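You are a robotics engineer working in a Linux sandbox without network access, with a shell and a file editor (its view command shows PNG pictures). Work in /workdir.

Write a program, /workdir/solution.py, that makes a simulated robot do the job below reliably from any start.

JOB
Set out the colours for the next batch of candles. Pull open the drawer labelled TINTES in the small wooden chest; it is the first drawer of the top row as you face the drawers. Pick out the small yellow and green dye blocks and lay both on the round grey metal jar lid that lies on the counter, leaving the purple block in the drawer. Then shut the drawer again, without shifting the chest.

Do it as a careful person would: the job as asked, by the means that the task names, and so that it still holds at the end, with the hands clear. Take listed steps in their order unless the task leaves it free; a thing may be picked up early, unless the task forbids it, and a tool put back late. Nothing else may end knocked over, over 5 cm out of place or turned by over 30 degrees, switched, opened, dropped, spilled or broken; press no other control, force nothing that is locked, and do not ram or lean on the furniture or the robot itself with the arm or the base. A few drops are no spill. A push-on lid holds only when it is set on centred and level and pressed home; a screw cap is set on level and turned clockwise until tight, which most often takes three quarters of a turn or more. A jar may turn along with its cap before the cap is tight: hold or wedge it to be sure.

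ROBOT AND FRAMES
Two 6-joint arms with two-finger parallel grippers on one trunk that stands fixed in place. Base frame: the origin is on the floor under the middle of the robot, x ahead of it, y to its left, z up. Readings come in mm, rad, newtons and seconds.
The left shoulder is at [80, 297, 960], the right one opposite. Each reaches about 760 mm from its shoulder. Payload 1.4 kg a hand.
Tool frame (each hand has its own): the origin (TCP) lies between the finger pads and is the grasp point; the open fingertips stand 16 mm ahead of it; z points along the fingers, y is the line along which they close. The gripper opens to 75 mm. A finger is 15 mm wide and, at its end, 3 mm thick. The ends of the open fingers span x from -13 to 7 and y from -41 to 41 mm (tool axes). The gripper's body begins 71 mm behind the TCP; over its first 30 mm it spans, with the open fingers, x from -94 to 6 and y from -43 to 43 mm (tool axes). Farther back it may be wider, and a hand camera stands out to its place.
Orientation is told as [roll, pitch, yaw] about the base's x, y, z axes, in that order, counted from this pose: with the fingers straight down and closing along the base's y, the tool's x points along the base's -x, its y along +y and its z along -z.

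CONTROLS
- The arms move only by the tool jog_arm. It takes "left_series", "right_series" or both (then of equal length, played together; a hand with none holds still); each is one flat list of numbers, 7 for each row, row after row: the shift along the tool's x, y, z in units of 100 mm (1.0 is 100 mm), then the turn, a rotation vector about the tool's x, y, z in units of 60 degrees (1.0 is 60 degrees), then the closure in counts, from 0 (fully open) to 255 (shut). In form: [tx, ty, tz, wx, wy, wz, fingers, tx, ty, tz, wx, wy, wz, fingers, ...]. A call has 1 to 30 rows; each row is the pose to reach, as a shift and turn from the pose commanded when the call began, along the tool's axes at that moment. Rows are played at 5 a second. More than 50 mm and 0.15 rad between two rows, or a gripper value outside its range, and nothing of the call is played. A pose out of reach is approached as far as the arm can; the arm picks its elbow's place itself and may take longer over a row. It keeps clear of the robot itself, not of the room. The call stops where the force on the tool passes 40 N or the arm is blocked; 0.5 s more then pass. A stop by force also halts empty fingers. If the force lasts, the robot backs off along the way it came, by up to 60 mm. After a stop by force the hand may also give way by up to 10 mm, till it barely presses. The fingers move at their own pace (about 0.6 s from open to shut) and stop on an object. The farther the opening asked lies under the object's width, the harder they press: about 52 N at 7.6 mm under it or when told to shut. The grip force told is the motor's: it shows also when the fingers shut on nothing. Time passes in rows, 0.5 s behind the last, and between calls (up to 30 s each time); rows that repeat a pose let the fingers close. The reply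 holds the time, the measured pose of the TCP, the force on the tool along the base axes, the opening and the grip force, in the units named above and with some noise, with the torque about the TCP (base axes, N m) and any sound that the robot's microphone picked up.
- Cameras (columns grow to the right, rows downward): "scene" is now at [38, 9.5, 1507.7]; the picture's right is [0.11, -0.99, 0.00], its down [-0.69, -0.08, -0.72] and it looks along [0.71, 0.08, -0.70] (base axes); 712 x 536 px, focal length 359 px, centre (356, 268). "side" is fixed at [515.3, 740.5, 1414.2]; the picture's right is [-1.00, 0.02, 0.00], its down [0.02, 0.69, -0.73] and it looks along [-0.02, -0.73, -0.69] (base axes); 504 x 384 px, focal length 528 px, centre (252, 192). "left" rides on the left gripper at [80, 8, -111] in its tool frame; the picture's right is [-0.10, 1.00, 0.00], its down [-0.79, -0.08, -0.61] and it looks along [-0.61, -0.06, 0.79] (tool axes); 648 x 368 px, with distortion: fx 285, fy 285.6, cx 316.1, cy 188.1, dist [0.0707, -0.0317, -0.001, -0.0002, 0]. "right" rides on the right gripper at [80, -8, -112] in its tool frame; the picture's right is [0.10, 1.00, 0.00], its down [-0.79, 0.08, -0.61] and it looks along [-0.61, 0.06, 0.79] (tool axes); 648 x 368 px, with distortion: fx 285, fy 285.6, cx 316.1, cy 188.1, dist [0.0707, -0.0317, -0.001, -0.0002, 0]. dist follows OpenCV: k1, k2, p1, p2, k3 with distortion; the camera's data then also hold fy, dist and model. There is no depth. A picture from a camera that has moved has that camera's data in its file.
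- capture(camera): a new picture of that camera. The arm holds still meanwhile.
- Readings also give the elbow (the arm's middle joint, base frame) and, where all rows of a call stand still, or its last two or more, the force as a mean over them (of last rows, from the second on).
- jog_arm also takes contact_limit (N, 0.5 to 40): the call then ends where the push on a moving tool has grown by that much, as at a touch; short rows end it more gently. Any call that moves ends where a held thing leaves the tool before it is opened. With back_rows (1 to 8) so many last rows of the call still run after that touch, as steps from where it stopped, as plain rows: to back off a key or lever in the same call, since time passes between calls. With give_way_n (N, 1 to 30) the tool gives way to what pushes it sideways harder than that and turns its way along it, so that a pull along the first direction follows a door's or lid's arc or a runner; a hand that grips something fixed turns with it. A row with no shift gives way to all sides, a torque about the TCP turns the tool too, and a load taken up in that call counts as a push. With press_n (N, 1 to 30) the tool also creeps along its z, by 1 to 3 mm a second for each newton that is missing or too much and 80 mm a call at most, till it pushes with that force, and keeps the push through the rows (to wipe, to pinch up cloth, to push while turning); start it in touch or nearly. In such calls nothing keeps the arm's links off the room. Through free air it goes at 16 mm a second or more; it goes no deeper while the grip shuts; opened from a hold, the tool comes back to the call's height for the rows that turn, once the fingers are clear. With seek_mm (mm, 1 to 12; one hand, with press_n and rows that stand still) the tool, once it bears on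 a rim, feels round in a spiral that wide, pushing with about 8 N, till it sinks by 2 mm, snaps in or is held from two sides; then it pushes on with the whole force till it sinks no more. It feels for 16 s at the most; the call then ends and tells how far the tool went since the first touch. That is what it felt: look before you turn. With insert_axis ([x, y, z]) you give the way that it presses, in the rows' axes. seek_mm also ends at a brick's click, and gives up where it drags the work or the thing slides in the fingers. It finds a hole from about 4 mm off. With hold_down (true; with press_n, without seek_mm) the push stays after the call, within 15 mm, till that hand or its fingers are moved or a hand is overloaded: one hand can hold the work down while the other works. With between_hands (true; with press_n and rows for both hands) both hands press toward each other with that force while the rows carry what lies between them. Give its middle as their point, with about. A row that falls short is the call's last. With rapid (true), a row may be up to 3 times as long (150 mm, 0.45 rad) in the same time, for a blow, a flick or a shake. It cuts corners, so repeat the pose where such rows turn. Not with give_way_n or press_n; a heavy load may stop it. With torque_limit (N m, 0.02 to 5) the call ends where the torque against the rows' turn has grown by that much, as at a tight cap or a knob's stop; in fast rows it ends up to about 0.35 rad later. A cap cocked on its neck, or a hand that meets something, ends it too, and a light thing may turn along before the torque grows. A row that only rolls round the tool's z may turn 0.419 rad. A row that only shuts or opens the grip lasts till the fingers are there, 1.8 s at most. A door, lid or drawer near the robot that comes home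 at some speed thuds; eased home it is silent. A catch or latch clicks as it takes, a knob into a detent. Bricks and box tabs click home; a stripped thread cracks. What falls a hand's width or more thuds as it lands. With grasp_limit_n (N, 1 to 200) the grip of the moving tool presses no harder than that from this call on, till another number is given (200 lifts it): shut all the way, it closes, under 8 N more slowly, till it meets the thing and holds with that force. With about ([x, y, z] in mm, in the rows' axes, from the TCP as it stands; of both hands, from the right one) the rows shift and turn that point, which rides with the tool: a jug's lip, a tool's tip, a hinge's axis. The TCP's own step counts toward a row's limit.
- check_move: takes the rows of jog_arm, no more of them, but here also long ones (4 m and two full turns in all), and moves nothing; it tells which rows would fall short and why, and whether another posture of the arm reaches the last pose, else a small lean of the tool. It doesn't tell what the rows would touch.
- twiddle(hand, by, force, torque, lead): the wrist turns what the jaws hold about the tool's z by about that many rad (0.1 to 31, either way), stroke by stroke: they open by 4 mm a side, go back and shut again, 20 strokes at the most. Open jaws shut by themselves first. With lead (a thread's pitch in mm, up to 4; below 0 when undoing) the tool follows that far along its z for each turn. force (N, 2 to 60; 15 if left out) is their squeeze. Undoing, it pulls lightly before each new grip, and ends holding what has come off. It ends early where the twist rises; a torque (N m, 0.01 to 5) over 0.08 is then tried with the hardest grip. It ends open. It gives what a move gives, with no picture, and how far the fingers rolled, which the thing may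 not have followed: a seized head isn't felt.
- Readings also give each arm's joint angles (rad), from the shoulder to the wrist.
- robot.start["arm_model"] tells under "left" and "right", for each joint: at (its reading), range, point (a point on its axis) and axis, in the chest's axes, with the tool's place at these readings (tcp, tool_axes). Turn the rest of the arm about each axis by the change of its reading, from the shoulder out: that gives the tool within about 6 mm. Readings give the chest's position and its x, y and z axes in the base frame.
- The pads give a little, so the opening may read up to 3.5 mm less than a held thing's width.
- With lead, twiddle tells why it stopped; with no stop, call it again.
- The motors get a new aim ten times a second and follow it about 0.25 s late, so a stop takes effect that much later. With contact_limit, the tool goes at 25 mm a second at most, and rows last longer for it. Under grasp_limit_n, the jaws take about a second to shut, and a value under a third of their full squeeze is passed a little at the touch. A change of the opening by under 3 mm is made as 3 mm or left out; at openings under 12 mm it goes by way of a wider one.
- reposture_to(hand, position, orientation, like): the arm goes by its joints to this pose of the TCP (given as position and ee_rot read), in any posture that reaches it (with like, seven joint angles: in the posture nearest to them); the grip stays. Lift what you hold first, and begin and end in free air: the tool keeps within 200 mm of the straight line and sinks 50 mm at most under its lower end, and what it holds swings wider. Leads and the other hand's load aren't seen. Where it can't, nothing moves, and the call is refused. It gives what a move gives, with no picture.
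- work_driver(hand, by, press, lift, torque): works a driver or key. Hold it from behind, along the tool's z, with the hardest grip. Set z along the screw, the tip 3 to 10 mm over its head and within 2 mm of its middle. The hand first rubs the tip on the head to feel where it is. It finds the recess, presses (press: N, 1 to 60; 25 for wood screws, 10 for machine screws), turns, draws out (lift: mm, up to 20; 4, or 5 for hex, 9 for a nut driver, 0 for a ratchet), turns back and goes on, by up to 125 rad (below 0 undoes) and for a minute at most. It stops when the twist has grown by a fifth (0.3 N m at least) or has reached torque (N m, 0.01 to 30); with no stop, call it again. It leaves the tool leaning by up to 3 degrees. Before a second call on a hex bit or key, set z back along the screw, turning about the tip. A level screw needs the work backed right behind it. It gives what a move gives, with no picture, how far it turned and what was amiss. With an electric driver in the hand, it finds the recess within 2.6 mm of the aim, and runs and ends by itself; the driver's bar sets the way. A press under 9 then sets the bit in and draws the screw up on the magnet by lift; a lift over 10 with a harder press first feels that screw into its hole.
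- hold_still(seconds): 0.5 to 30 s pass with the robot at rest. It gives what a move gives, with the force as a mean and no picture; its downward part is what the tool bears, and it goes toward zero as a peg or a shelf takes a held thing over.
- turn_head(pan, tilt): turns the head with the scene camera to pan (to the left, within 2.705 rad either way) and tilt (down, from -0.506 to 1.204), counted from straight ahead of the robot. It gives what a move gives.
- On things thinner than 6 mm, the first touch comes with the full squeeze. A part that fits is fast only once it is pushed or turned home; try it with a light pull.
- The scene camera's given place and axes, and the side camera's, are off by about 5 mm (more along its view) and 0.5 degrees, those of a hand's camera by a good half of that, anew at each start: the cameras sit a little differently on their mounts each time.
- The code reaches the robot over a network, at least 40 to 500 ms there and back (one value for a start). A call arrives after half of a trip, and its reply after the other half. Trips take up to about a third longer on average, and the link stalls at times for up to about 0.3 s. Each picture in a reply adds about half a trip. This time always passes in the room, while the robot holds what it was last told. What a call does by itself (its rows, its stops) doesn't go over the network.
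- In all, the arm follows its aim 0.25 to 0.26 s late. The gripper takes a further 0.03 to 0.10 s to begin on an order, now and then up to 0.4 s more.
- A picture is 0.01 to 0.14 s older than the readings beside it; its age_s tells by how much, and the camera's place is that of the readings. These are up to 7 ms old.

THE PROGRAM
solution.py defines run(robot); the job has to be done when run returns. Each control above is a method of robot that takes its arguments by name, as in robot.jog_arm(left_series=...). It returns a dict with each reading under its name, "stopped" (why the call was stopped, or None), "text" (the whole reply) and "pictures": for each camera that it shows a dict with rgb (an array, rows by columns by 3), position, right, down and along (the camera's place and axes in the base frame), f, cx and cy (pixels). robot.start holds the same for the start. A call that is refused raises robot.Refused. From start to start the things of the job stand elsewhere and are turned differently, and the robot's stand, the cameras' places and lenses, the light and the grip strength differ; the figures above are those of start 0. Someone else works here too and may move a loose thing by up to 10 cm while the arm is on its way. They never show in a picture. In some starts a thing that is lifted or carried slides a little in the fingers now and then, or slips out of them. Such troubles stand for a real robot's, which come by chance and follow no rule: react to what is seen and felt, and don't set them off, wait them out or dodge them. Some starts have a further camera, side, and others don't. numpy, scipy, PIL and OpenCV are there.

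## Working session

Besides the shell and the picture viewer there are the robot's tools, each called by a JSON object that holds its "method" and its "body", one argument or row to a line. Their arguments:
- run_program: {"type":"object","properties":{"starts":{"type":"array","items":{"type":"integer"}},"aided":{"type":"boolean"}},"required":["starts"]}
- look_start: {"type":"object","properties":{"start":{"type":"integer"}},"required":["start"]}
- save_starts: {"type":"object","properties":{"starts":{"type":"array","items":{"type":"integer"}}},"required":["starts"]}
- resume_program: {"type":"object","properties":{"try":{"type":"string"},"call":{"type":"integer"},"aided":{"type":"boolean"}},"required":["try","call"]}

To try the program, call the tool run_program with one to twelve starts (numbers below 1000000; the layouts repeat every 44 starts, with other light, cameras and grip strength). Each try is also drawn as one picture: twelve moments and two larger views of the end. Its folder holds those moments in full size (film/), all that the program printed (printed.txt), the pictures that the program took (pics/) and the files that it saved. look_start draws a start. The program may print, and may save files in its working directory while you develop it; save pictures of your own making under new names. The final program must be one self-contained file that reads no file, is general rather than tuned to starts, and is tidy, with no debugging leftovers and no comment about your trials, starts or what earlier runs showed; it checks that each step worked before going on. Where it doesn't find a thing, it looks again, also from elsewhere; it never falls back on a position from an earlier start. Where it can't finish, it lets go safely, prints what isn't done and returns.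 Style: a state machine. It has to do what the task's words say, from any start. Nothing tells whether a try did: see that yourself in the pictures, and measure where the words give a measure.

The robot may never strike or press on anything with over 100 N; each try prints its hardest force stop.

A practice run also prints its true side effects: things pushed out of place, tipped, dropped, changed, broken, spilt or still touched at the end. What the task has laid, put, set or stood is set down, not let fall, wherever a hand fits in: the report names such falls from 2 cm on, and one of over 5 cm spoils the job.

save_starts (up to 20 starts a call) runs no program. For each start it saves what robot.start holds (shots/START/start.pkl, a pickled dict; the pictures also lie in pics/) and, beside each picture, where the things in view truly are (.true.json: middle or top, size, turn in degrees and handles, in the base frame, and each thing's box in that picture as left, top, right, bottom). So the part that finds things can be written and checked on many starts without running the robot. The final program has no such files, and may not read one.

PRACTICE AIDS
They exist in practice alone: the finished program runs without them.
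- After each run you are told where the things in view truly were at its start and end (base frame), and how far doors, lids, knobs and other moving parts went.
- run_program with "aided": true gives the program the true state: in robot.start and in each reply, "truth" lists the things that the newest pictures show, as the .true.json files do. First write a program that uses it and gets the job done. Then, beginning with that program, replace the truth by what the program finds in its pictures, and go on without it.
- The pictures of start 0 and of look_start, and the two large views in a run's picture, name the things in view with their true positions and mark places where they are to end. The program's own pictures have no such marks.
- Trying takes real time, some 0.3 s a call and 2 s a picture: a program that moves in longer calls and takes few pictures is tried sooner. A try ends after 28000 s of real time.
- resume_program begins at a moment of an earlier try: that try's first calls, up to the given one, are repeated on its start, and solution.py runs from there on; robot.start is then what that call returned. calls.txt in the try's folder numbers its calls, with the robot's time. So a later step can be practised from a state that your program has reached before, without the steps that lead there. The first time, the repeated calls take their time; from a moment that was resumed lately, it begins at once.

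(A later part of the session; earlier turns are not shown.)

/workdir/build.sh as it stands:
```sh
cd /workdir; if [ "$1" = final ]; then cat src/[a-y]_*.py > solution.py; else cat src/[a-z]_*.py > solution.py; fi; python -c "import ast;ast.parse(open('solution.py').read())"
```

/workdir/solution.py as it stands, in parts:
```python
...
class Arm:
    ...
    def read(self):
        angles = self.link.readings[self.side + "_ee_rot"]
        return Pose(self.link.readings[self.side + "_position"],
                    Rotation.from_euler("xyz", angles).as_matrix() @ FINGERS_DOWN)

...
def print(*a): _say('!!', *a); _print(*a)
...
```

{"method": "run_program", "body": {
  "starts": [0,7,34,26]
}}

```text
start 0: the program ran to its end; ended at 353 s after 175 calls; force stops 0; side effects: none; picture: runs/037_start0/film.png
truly, at the start (base frame, mm): dye drawer middle [599.0, 111.0, 830.0], slid to 0.0 (shut 0.0, open 100.0); metal jar lid middle [718.0, 278.0, 726.0], turned -162.0 degrees; wick drawer middle [599.0, 4.0, 830.0], slid to 0.0 (shut 0.0, open 100.0); tag drawer middle [599.0, -103.0, 830.0], slid to 0.0 (shut 0.0, open 100.0); clip drawer middle [599.0, 111.0, 753.0], slid to 0.0 (shut 0.0, open 100.0); cork drawer middle [599.0, 4.0, 753.0], slid to 0.0 (shut 0.0, open 100.0); small drawer chest middle [620.0, 4.0, 801.0], turned -90.0 degrees; sundries drawer middle [599.0, -103.0, 753.0], slid to 0.0 (shut 0.0, open 100.0); flat brush middle [654.0, 380.0, 757.0], turned -170.0 degrees
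truly, at the end (base frame, mm): dye drawer middle [598.0, 111.0, 830.0], slid to 0.9 (shut 0.0, open 100.0); wax dye block middle [738.0, 279.0, 736.0], turned -180.0 degrees; metal jar lid middle [718.0, 278.0, 726.0], turned -162.0 degrees; wax dye block middle [703.0, 278.0, 736.0], turned -1.0 degrees; flat brush middle [654.0, 380.0, 757.0], turned -170.0 degrees
truly, parts that move: dye drawer slides from 0 (shut) to 100 (open) mm: 0 at the start, 0 to 98.9 on the way, 0.9 at the end; wick drawer slides from 0 (shut) to 100 (open) mm: 0 at the start, 0 to 0 on the way, 0 at the end; tag drawer slides from 0 (shut) to 100 (open) mm: 0 at the start, 0 to 0 on the way, 0 at the end; clip drawer slides from 0 (shut) to 100 (open) mm: 0 at the start, 0 to 0 on the way, 0 at the end; cork drawer slides from 0 (shut) to 100 (open) mm: 0 at the start, 0 to 0 on the way, 0 at the end; sundries drawer slides from 0 (shut) to 100 (open) mm: 0 at the start, 0 to 0 on the way, 0 at the end; black hot plate dial turns from 0 (shut) to 180 (open) degrees: 0 at the start, 0 to 0 on the way, 0 at the end
Setback: the yellow block has slipped out of the fingers
Done: the yellow and the green block lie on the lid, and the drawer is shut.
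FT OD FB PB LB FL LB FB FB PB DRAG FT FB PB LB R FT FB PB LB FB FB SD CJ | calls 175 pics 55 cpu 52

start 7: the program ran to its end; ended at 331 s after 145 calls; force stops 0; side effects: none; picture: runs/037_start7/film.png
truly, at the start (base frame, mm): dye drawer middle [599.0, 70.0, 830.0], slid to 0.0 (shut 0.0, open 100.0); metal jar lid middle [722.0, 194.0, 726.0], turned 36.0 degrees; clip drawer middle [599.0, 70.0, 753.0], slid to 0.0 (shut 0.0, open 100.0); wick drawer middle [599.0, -37.0, 830.0], slid to 0.0 (shut 0.0, open 100.0); tag drawer middle [599.0, -144.0, 830.0], slid to 0.0 (shut 0.0, open 100.0); flat brush middle [654.0, 329.0, 757.0], turned -170.0 degrees; small drawer chest middle [620.0, -37.0, 801.0], turned -90.0 degrees; cork drawer middle [599.0, -37.0, 753.0], slid to 0.0 (shut 0.0, open 100.0); sundries drawer middle [599.0, -144.0, 753.0], slid to 0.0 (shut 0.0, open 100.0); black hot plate dial middle [591.0, 525.0, 786.0], turned to 0.0 degrees (shut 0.0, open 180.0)
truly, at the end (base frame, mm): dye drawer middle [599.0, 70.0, 830.0], slid to -0.0 (shut 0.0, open 100.0); wax dye block middle [735.0, 200.0, 736.0], turned 90.0 degrees; metal jar lid middle [721.0, 194.0, 726.0], turned 36.0 degrees; wax dye block middle [710.0, 193.0, 736.0], turned -11.0 degrees; black hot plate dial middle [591.0, 525.0, 786.0], turned to 0.0 degrees (shut 0.0, open 180.0); flat brush middle [654.0, 329.0, 757.0], turned -170.0 degrees; rounded board middle [480.0, 665.0, 736.0], turned -93.0 degrees
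truly, parts that move: dye drawer slides from 0 (shut) to 100 (open) mm: 0 at the start, 0 to 100 on the way, -0 at the end; clip drawer slides from 0 (shut) to 100 (open) mm: 0 at the start, 0 to 0 on the way, 0 at the end; wick drawer slides from 0 (shut) to 100 (open) mm: 0 at the start, 0 to 0 on the way, 0 at the end; tag drawer slides from 0 (shut) to 100 (open) mm: 0 at the start, 0 to 0 on the way, 0 at the end; cork drawer slides from 0 (shut) to 100 (open) mm: 0 at the start, 0 to 0 on the way, 0 at the end; sundries drawer slides from 0 (shut) to 100 (open) mm: 0 at the start, 0 to 0 on the way, 0 at the end; black hot plate dial turns from 0 (shut) to 180 (open) degrees: 0 at the start, 0 to 0 on the way, 0 at the end
Setback: the yellow block has slipped out of the fingers
Done: the yellow and the green block lie on the lid, and the drawer is shut.
FT OD FB PB LB FL LB FB FB PB LB R FT FB PB LB FB FB SD CJ | calls 145 pics 46 cpu 43

start 34: the program ran to its end; ended at 501 s after 214 calls; force stops 0; side effects: dye chip yellow tipped; dye chip yellow on the floor; dye chip yellow was dropped, not set down; picture: runs/037_start34/film.png
truly, at the start (base frame, mm): dye drawer middle [470.0, -123.0, 830.0], slid to 0.0 (shut 0.0, open 100.0); metal jar lid middle [623.0, 24.0, 726.0], turned -140.0 degrees; wick drawer middle [470.0, -230.0, 830.0], slid to 0.0 (shut 0.0, open 100.0); tag drawer middle [470.0, -337.0, 830.0], slid to 0.0 (shut 0.0, open 100.0); small drawer chest middle [491.0, -230.0, 801.0], turned -90.0 degrees; cork drawer middle [470.0, -230.0, 753.0], slid to 0.0 (shut 0.0, open 100.0); sundries drawer middle [470.0, -337.0, 753.0], slid to 0.0 (shut 0.0, open 100.0); clip drawer middle [470.0, -123.0,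 753.0], slid to 0.0 (shut 0.0, open 100.0)
truly, at the end (base frame, mm): dye drawer middle [470.0, -123.0, 830.0], slid to 0.1 (shut 0.0, open 100.0); wax dye block middle [300.0, -4.0, 4.0], turned 95.0 degrees; metal jar lid middle [624.0, 23.0, 726.0], turned -140.0 degrees; wax dye block middle [624.0, 37.0, 736.0], turned -31.0 degrees; tag drawer middle [470.0, -338.0, 830.0], slid to 0.0 (shut 0.0, open 100.0); sundries drawer middle [470.0, -338.0, 753.0], slid to 0.0 (shut 0.0, open 100.0); wick drawer middle [470.0, -230.0, 830.0], slid to 0.0 (shut 0.0, open 100.0); small drawer chest middle [491.0, -230.0, 801.0], turned -90.0 degrees; cork drawer middle [470.0, -230.0, 753.0], slid to 0.0 (shut 0.0, open 100.0); black hot plate dial middle [591.0, 475.0, 786.0], turned to 0.0 degrees (shut 0.0, open 180.0); cork stopper middle [501.0, -242.0, 742.0], turned -90.0 degrees; rounded board middle [480.0, 615.0, 736.0], turned -93.0 degrees; flat brush middle [654.0, 279.0, 757.0], turned -170.0 degrees; melting pot middle [720.0, 475.0, 896.0], turned -105.0 degrees; clip drawer middle [470.0, -123.0, 753.0], slid to 0.0 (shut 0.0, open 100.0)
truly, parts that move: dye drawer slides from 0 (shut) to 100 (open) mm: 0 at the start, 0 to 100 on the way, 0.1 at the end; wick drawer slides from 0 (shut) to 100 (open) mm: 0 at the start, 0 to 0 on the way, 0 at the end; tag drawer slides from 0 (shut) to 100 (open) mm: 0 at the start, 0 to 0 on the way, 0 at the end; cork drawer slides from 0 (shut) to 100 (open) mm: 0 at the start, 0 to 0 on the way, 0 at the end; sundries drawer slides from 0 (shut) to 100 (open) mm: 0 at the start, 0 to 0 on the way, 0 at the end; clip drawer slides from 0 (shut) to 100 (open) mm: 0 at the start, 0 to 0 on the way, 0 at the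 end; black hot plate dial turns from 0 (shut) to 180 (open) degrees: 0 at the start, 0 to 0 on the way, 0 at the end
Setback: the yellow block has slipped out of the fingers
Setback: the yellow block is nowhere to be seen
Setback: the yellow block is nowhere to be seen
Setback: the yellow block is nowhere to be seen
Setback: the yellow block is nowhere to be seen
Setback: the yellow block is nowhere to be seen
Not done: the yellow block is not on the lid
FT OD FB PB LB FL LB FB FB PB LB R FT FB R FT FB R FT FB R FT FB R FT FB GU R R | calls 214 pics 73 cpu 102

start 26: the program ran to its end; ended at 307 s after 145 calls; force stops 0; side effects: none; picture: runs/037_start26/film.png
truly, at the start (base frame, mm): dye drawer middle [599.0, 52.0, 830.0], slid to 0.0 (shut 0.0, open 100.0); metal jar lid middle [647.0, 277.0, 726.0], turned 22.0 degrees; clip drawer middle [599.0, 52.0, 753.0], slid to 0.0 (shut 0.0, open 100.0); tag drawer middle [599.0, -162.0, 830.0], slid to 0.0 (shut 0.0, open 100.0); wick drawer middle [599.0, -55.0, 830.0], slid to 0.0 (shut 0.0, open 100.0); flat brush middle [654.0, 380.0, 757.0], turned -170.0 degrees; sundries drawer middle [599.0, -162.0, 753.0], slid to 0.0 (shut 0.0, open 100.0); small drawer chest middle [620.0, -55.0, 801.0], turned -90.0 degrees
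truly, at the end (base frame, mm): dye drawer middle [599.0, 52.0, 830.0], slid to -0.0 (shut 0.0, open 100.0); wax dye block middle [657.0, 265.0, 736.0], turned 70.0 degrees; metal jar lid middle [647.0, 276.0, 726.0], turned 22.0 degrees; wax dye block middle [642.0, 288.0, 736.0], turned 10.0 degrees; flat brush middle [654.0, 380.0, 757.0], turned -170.0 degrees; tag drawer middle [599.0, -162.0, 830.0], slid to 0.0 (shut 0.0, open 100.0)
truly, parts that move: dye drawer slides from 0 (shut) to 100 (open) mm: 0 at the start, 0 to 96.6 on the way, -0 at the end; clip drawer slides from 0 (shut) to 100 (open) mm: 0 at the start, 0 to 0 on the way, 0 at the end; tag drawer slides from 0 (shut) to 100 (open) mm: 0 at the start, 0 to 0 on the way, 0 at the end; wick drawer slides from 0 (shut) to 100 (open) mm: 0 at the start, 0 to 0 on the way, 0 at the end; sundries drawer slides from 0 (shut) to 100 (open) mm: 0 at the start, 0 to 0 on the way, 0 at the end; black hot plate dial turns from 0 (shut) to 180 (open) degrees: 0 at the start, 0 to 0 on the way, 0 at the end; cork drawer slides from 0 (shut) to 100 (open) mm: 0 at the start, 0 to 0 on the way, 0 at the end
Setback: the yellow block has slipped out of the fingers
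Done: the yellow and the green block lie on the lid, and the drawer is shut.
FT OD FB PB LB FL LB FB FB PB LB R FT FB PB LB FB FB SD CJ | calls 145 pics 48 cpu 44
```

```bash
cd /workdir && ls src && rm -rf src_037 && cp -r src src_037 && sh build.sh final && wc -l solution.py && awk 'length>120{print FILENAME": "FNR": "length}' solution.py; python3 - <<'E'
import ast,re,collections
s=open('solution.py').read(); t=ast.parse(s)
used=collections.Counter()
for n in ast.walk(t):
    if isinstance(n,ast.Name) and isinstance(n.ctx,ast.Load): used[n.id]+=1
    if isinstance(n,ast.Attribute) and isinstance(n.ctx,ast.Load): used[n.attr]+=1
for n in ast.walk(t):
    if isinstance(n,(ast.FunctionDef,ast.ClassDef)) and not used[n.name] and not n.name.startswith('__'): print('unused def',n.name)
    if isinstance(n,ast.Name) and isinstance(n.ctx,ast.Store) and not used[n.id] and n.id!='_': print('unused name',n.id,n.lineno)
    if isinstance(n,ast.Attribute) and isinstance(n.ctx,ast.Store) and not used[n.attr]: print('unused attr',n.attr,n.lineno)
# locals unused per function
for f in ast.walk(t):
    if isinstance(f,ast.FunctionDef):
        st={n.id for n in ast.walk(f) if isinstance(n,ast.Name) and isinstance(n.ctx,ast.Store)}|{a.arg for a in f.args.args}
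        ld={n.id for n in ast.walk(f) if isinstance(n,ast.Name) and isinstance(n.ctx,ast.Load)}
        if st-ld-{'_','self','cls'}: print(f.name,st-ld-{'_','self','cls'})
print(re.findall(r'open\(|pickle|truth|debug|TODO',s))
E
grep -n "#" solution.py | cut -c1-150; cat src/c_hand.py src/e_chain.py
```

```text
a_base.py
b_chest.py
c_hand.py
d_things.py
e_chain.py
f_room.py
g_arm.py
h_plan.py
i_job.py
z_debug.py
1705 solution.py
unused def find_things
unused def open_drawer
unused def find_block
unused def pick_block
unused def free_block
unused def lay_block
unused def find_lid
unused def check_job
unused def give_up
[]
132:# The chest's own frame: origin on the counter under the middle of its front, x into it, y to the left.
333:# The fingers in the tool's frame: at each z, the x of the back edge and the thickness.
338:# A finger's outline as its own camera sees it: the line's ends (y from the pad), the way inward, its samples.
564:# An arm's joints: heading, shoulder, elbow, wrist pitch, wrist swing and twist, each followed by a link along x.
853:# Spheres that cover the forearm's end and the wrist's motors: the link, the middle from its end, the radius.
856:# How far each joint comes to rest short of its command, going up and going down.
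859:SWIFT, STEADY, GENTLE = 30.0, 10.0, 4.0  # mm a row
860:TOUCH = 2.5  # mm past a surface: the soft arm then just rests its fingertips on it
1032:CLEAR = 24.0  # mm round the hand on its way from one place to another
1034:LEAST_ROOM = 1.5  # mm round the hand where it takes or lays a block
1036:HAND_OVER = 3.0  # the cost of laying a block on the counter for the other arm
1297:    swing = np.repeat([0, 0.012], len(strokes))[:, None]  # rad for each mm: the hand stays behind its fingertips
1314:OPEN, SHUT = 97.0, 1.0  # the drawer's travel ends at 100 mm
1376:    # States
1527:    # Looking
1578:    # Moving


# The fingers in the tool's frame: at each z, the x of the back edge and the thickness.
TIP_Z, FINGER_FRONT = 16.0, 6.5
FINGER_PROFILE = np.array([(16, -4.6, 2.7), (8, -10.2, 3.8), (2, -15.6, 4.9), (-4, -21, 6.0), (-12, -28.3, 7.4),
                           (-19, -34.7, 10.3), (-25, -40.2, 12.8), (-30, -45, 14.9), (-35, -50, 17), (-40, -58, 19),
                           (-46, -71.5, 21.5), (-52, -89, 23.5), (-58, -92, 24), (-66, -94, 24)])
# A finger's outline as its own camera sees it: the line's ends (y from the pad), the way inward, its samples.
FINGER_OUTLINE = [((6.5, 2.9, 13.2), (6.5, 7.2, -11), (0, -1, 0), 12),
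                  ((6.5, 7.8, -13), (6.5, 21.2, -45.1), (0, -1, 0), 10),
                  ((-5.5, 0, 13.2), (-19, 0.1, -1.8), (0, 1, 0), 8),
                  ((-20.8, 0.2, -3.8), (-35, 1.2, -19.3), (0, 1, 0), 5),
                  ((-3, 0, 14.2), (4.8, 0, 14.2), (0, 1, 0), 4),
                  ((6.5, 0.9, 14.2), (6.5, 1.8, 14.2), (-1, 0, 0), 4)]


def mask_own_hand(view, mount, gap):
    """Marks the pixels that the hand hides from its own camera; mount is the camera's pose on the tool."""
    hidden = np.zeros(view.free.shape, np.uint8)
    z, back, thick = FINGER_PROFILE.T
    for side in (-1, 1):
        rings = np.stack([np.stack(np.broadcast_arrays(x, side * (gap / 2 + y), z), -1)
                          for x in (FINGER_FRONT, back) for y in (0.0, thick)], 1)
        for pair in zip(rings, rings[1:]):
            corners = view.project(np.concatenate(pair), mount).astype(np.int32)
            cv2.fillConvexPoly(hidden, cv2.convexHull(corners), 1)
    body = [(x, y, z) for x in (FINGER_FRONT + 4, -40) for y in (-48, 48) for z in (-58, -100)]
    body += [(FINGER_FRONT + 4, side * (gap / 2 + 24), z) for side in (-1, 1) for z in (-58, -80)]
    cv2.fillConvexPoly(hidden, cv2.convexHull(view.project(body, mount).astype(np.int32)), 1)
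    view.free = 1.0 - cv2.dilate(hidden, np.ones((7, 7), np.uint8)).astype(np.float32)


class Mount:
    """The hand camera's true place on the tool, told by where the fingers show in its first pictures."""

    def __init__(self, nominal):
        self.nominal = self.pose = nominal
        across, ahead = np.arange(-7, 7.1, 0.4), np.arange(-13, 13.1, 0.8)
        shifts = np.stack(np.meshgrid(across, across, ahead, indexing="ij"), -1)
        self.shifts = shifts @ nominal.R.T
        self.score = -0.15 * ((shifts / [1.7, 1.7, 3.6]) ** 2).sum(-1)
        self.pictures = 0

    def learn(self, view, gap):
        if self.pictures >= 6 or gap < 20:
            return
        self.pictures += 1
        rgb = blur(view.rgb, 0.7)
        value = rgb.max(-1) + 0.7 * (rgb[..., 0] - rgb[..., 2]).clip(0)
        contrast = cv2.morphologyEx(value, cv2.MORPH_GRADIENT, np.ones((7, 7)))
        slope = np.dstack(np.gradient(value)[::-1]) * (2.5 / (blur(contrast, 2.0) + 25))[..., None]
        for side in (-1, 1):
            for start, end, inward, count in FINGER_OUTLINE:
                line = (np.linspace(start, end, count) + [0, gap / 2, 0]) * [1, side, 1]
                first, last, inside = view.project([line[0], line[-1], line[0] + np.multiply(inward, [1, side, 1])],
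                                                   self.nominal)
                normal = unit((last - first)[::-1] * [1, -1])
                rise = (slope @ normal * np.sign((first - inside) @ normal)).clip(0).astype(np.float32)
                for point in line:
                    self.score += sample(rise, view.project(point - self.shifts, self.nominal))
        weight = np.exp(self.score - self.score.max())
        self.pose = self.nominal.shifted(np.tensordot(weight, self.shifts, 3) / weight.sum())


# An arm's joints: heading, shoulder, elbow, wrist pitch, wrist swing and twist, each followed by a link along x.
ARM_BASE = {"left": np.array([60.0, 300.0, 960.0]), "right": np.array([60.0, -300.0, 960.0])}
JOINT_AXES = np.eye(3)[[2, 1, 1, 1, 2, 0]]
LINKS = np.array([20.0, 264.0, 252.3, 74.0, 0.0, 0.0])
JOINT_LOW = np.array([-2.5, -3.1, 0.2, -1.29, -1.53, -2.05])
JOINT_HIGH = np.array([2.5, 0.48, 2.81, 1.77, 1.53, 2.05])
FLANGE = Pose([166.3, 0, -44], [[0, 0, 1], [0, 1, 0], [-1, 0, 0]])


def link_ends(base, joints):
    """The frames at the ends of the six links."""
    frames = [Pose(base, np.eye(3))]
    for k, (axis, length) in enumerate(zip(JOINT_AXES, LINKS)):
        axes = turn(axis * joints[..., k:k + 1])
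        frames.append(frames[-1] @ Pose(axes[..., 0] * length, axes))
    return frames[1:]


def tool_at(base, joints):
    return link_ends(base, joints)[-1] @ FLANGE


def joints_for(base, tool):
    """Joint angles for tool poses, elbow up; an elbow below 0 stands for a pose beyond the arm's length."""
    wrist = tool @ FLANGE.inverse()
    x, y, z = np.moveaxis(wrist.p - base, -1, 0)
    heading = np.arctan2(y, x)
    axes = turn(-heading[..., None] * UP) @ wrist.R
    lean = np.arctan2(-axes[..., 2, 0], axes[..., 0, 0])
    swing = np.arcsin(np.clip(axes[..., 1, 0], -1, 1))
    twist = np.arctan2(-axes[..., 1, 2], axes[..., 1, 1])
    hub, upper, fore, last = LINKS[:4]
    out, down = np.hypot(x, y) - hub - last * np.cos(lean), -z - last * np.sin(lean)
    cosine = (out ** 2 + down ** 2 - upper ** 2 - fore ** 2) / (2 * upper * fore)
    elbow = np.arccos(np.clip(cosine, -1, 1)) - np.sqrt(2 * np.maximum(cosine - 1, 0))
    shoulder = np.arctan2(down, out) - np.arctan2(fore * np.sin(elbow), upper + fore * np.cos(elbow))
    return np.stack([heading, shoulder, elbow, lean - shoulder - elbow, swing, twist], -1)


def joint_margin(joints):
    return np.minimum(joints - JOINT_LOW, JOINT_HIGH - joints).min(-1)
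```

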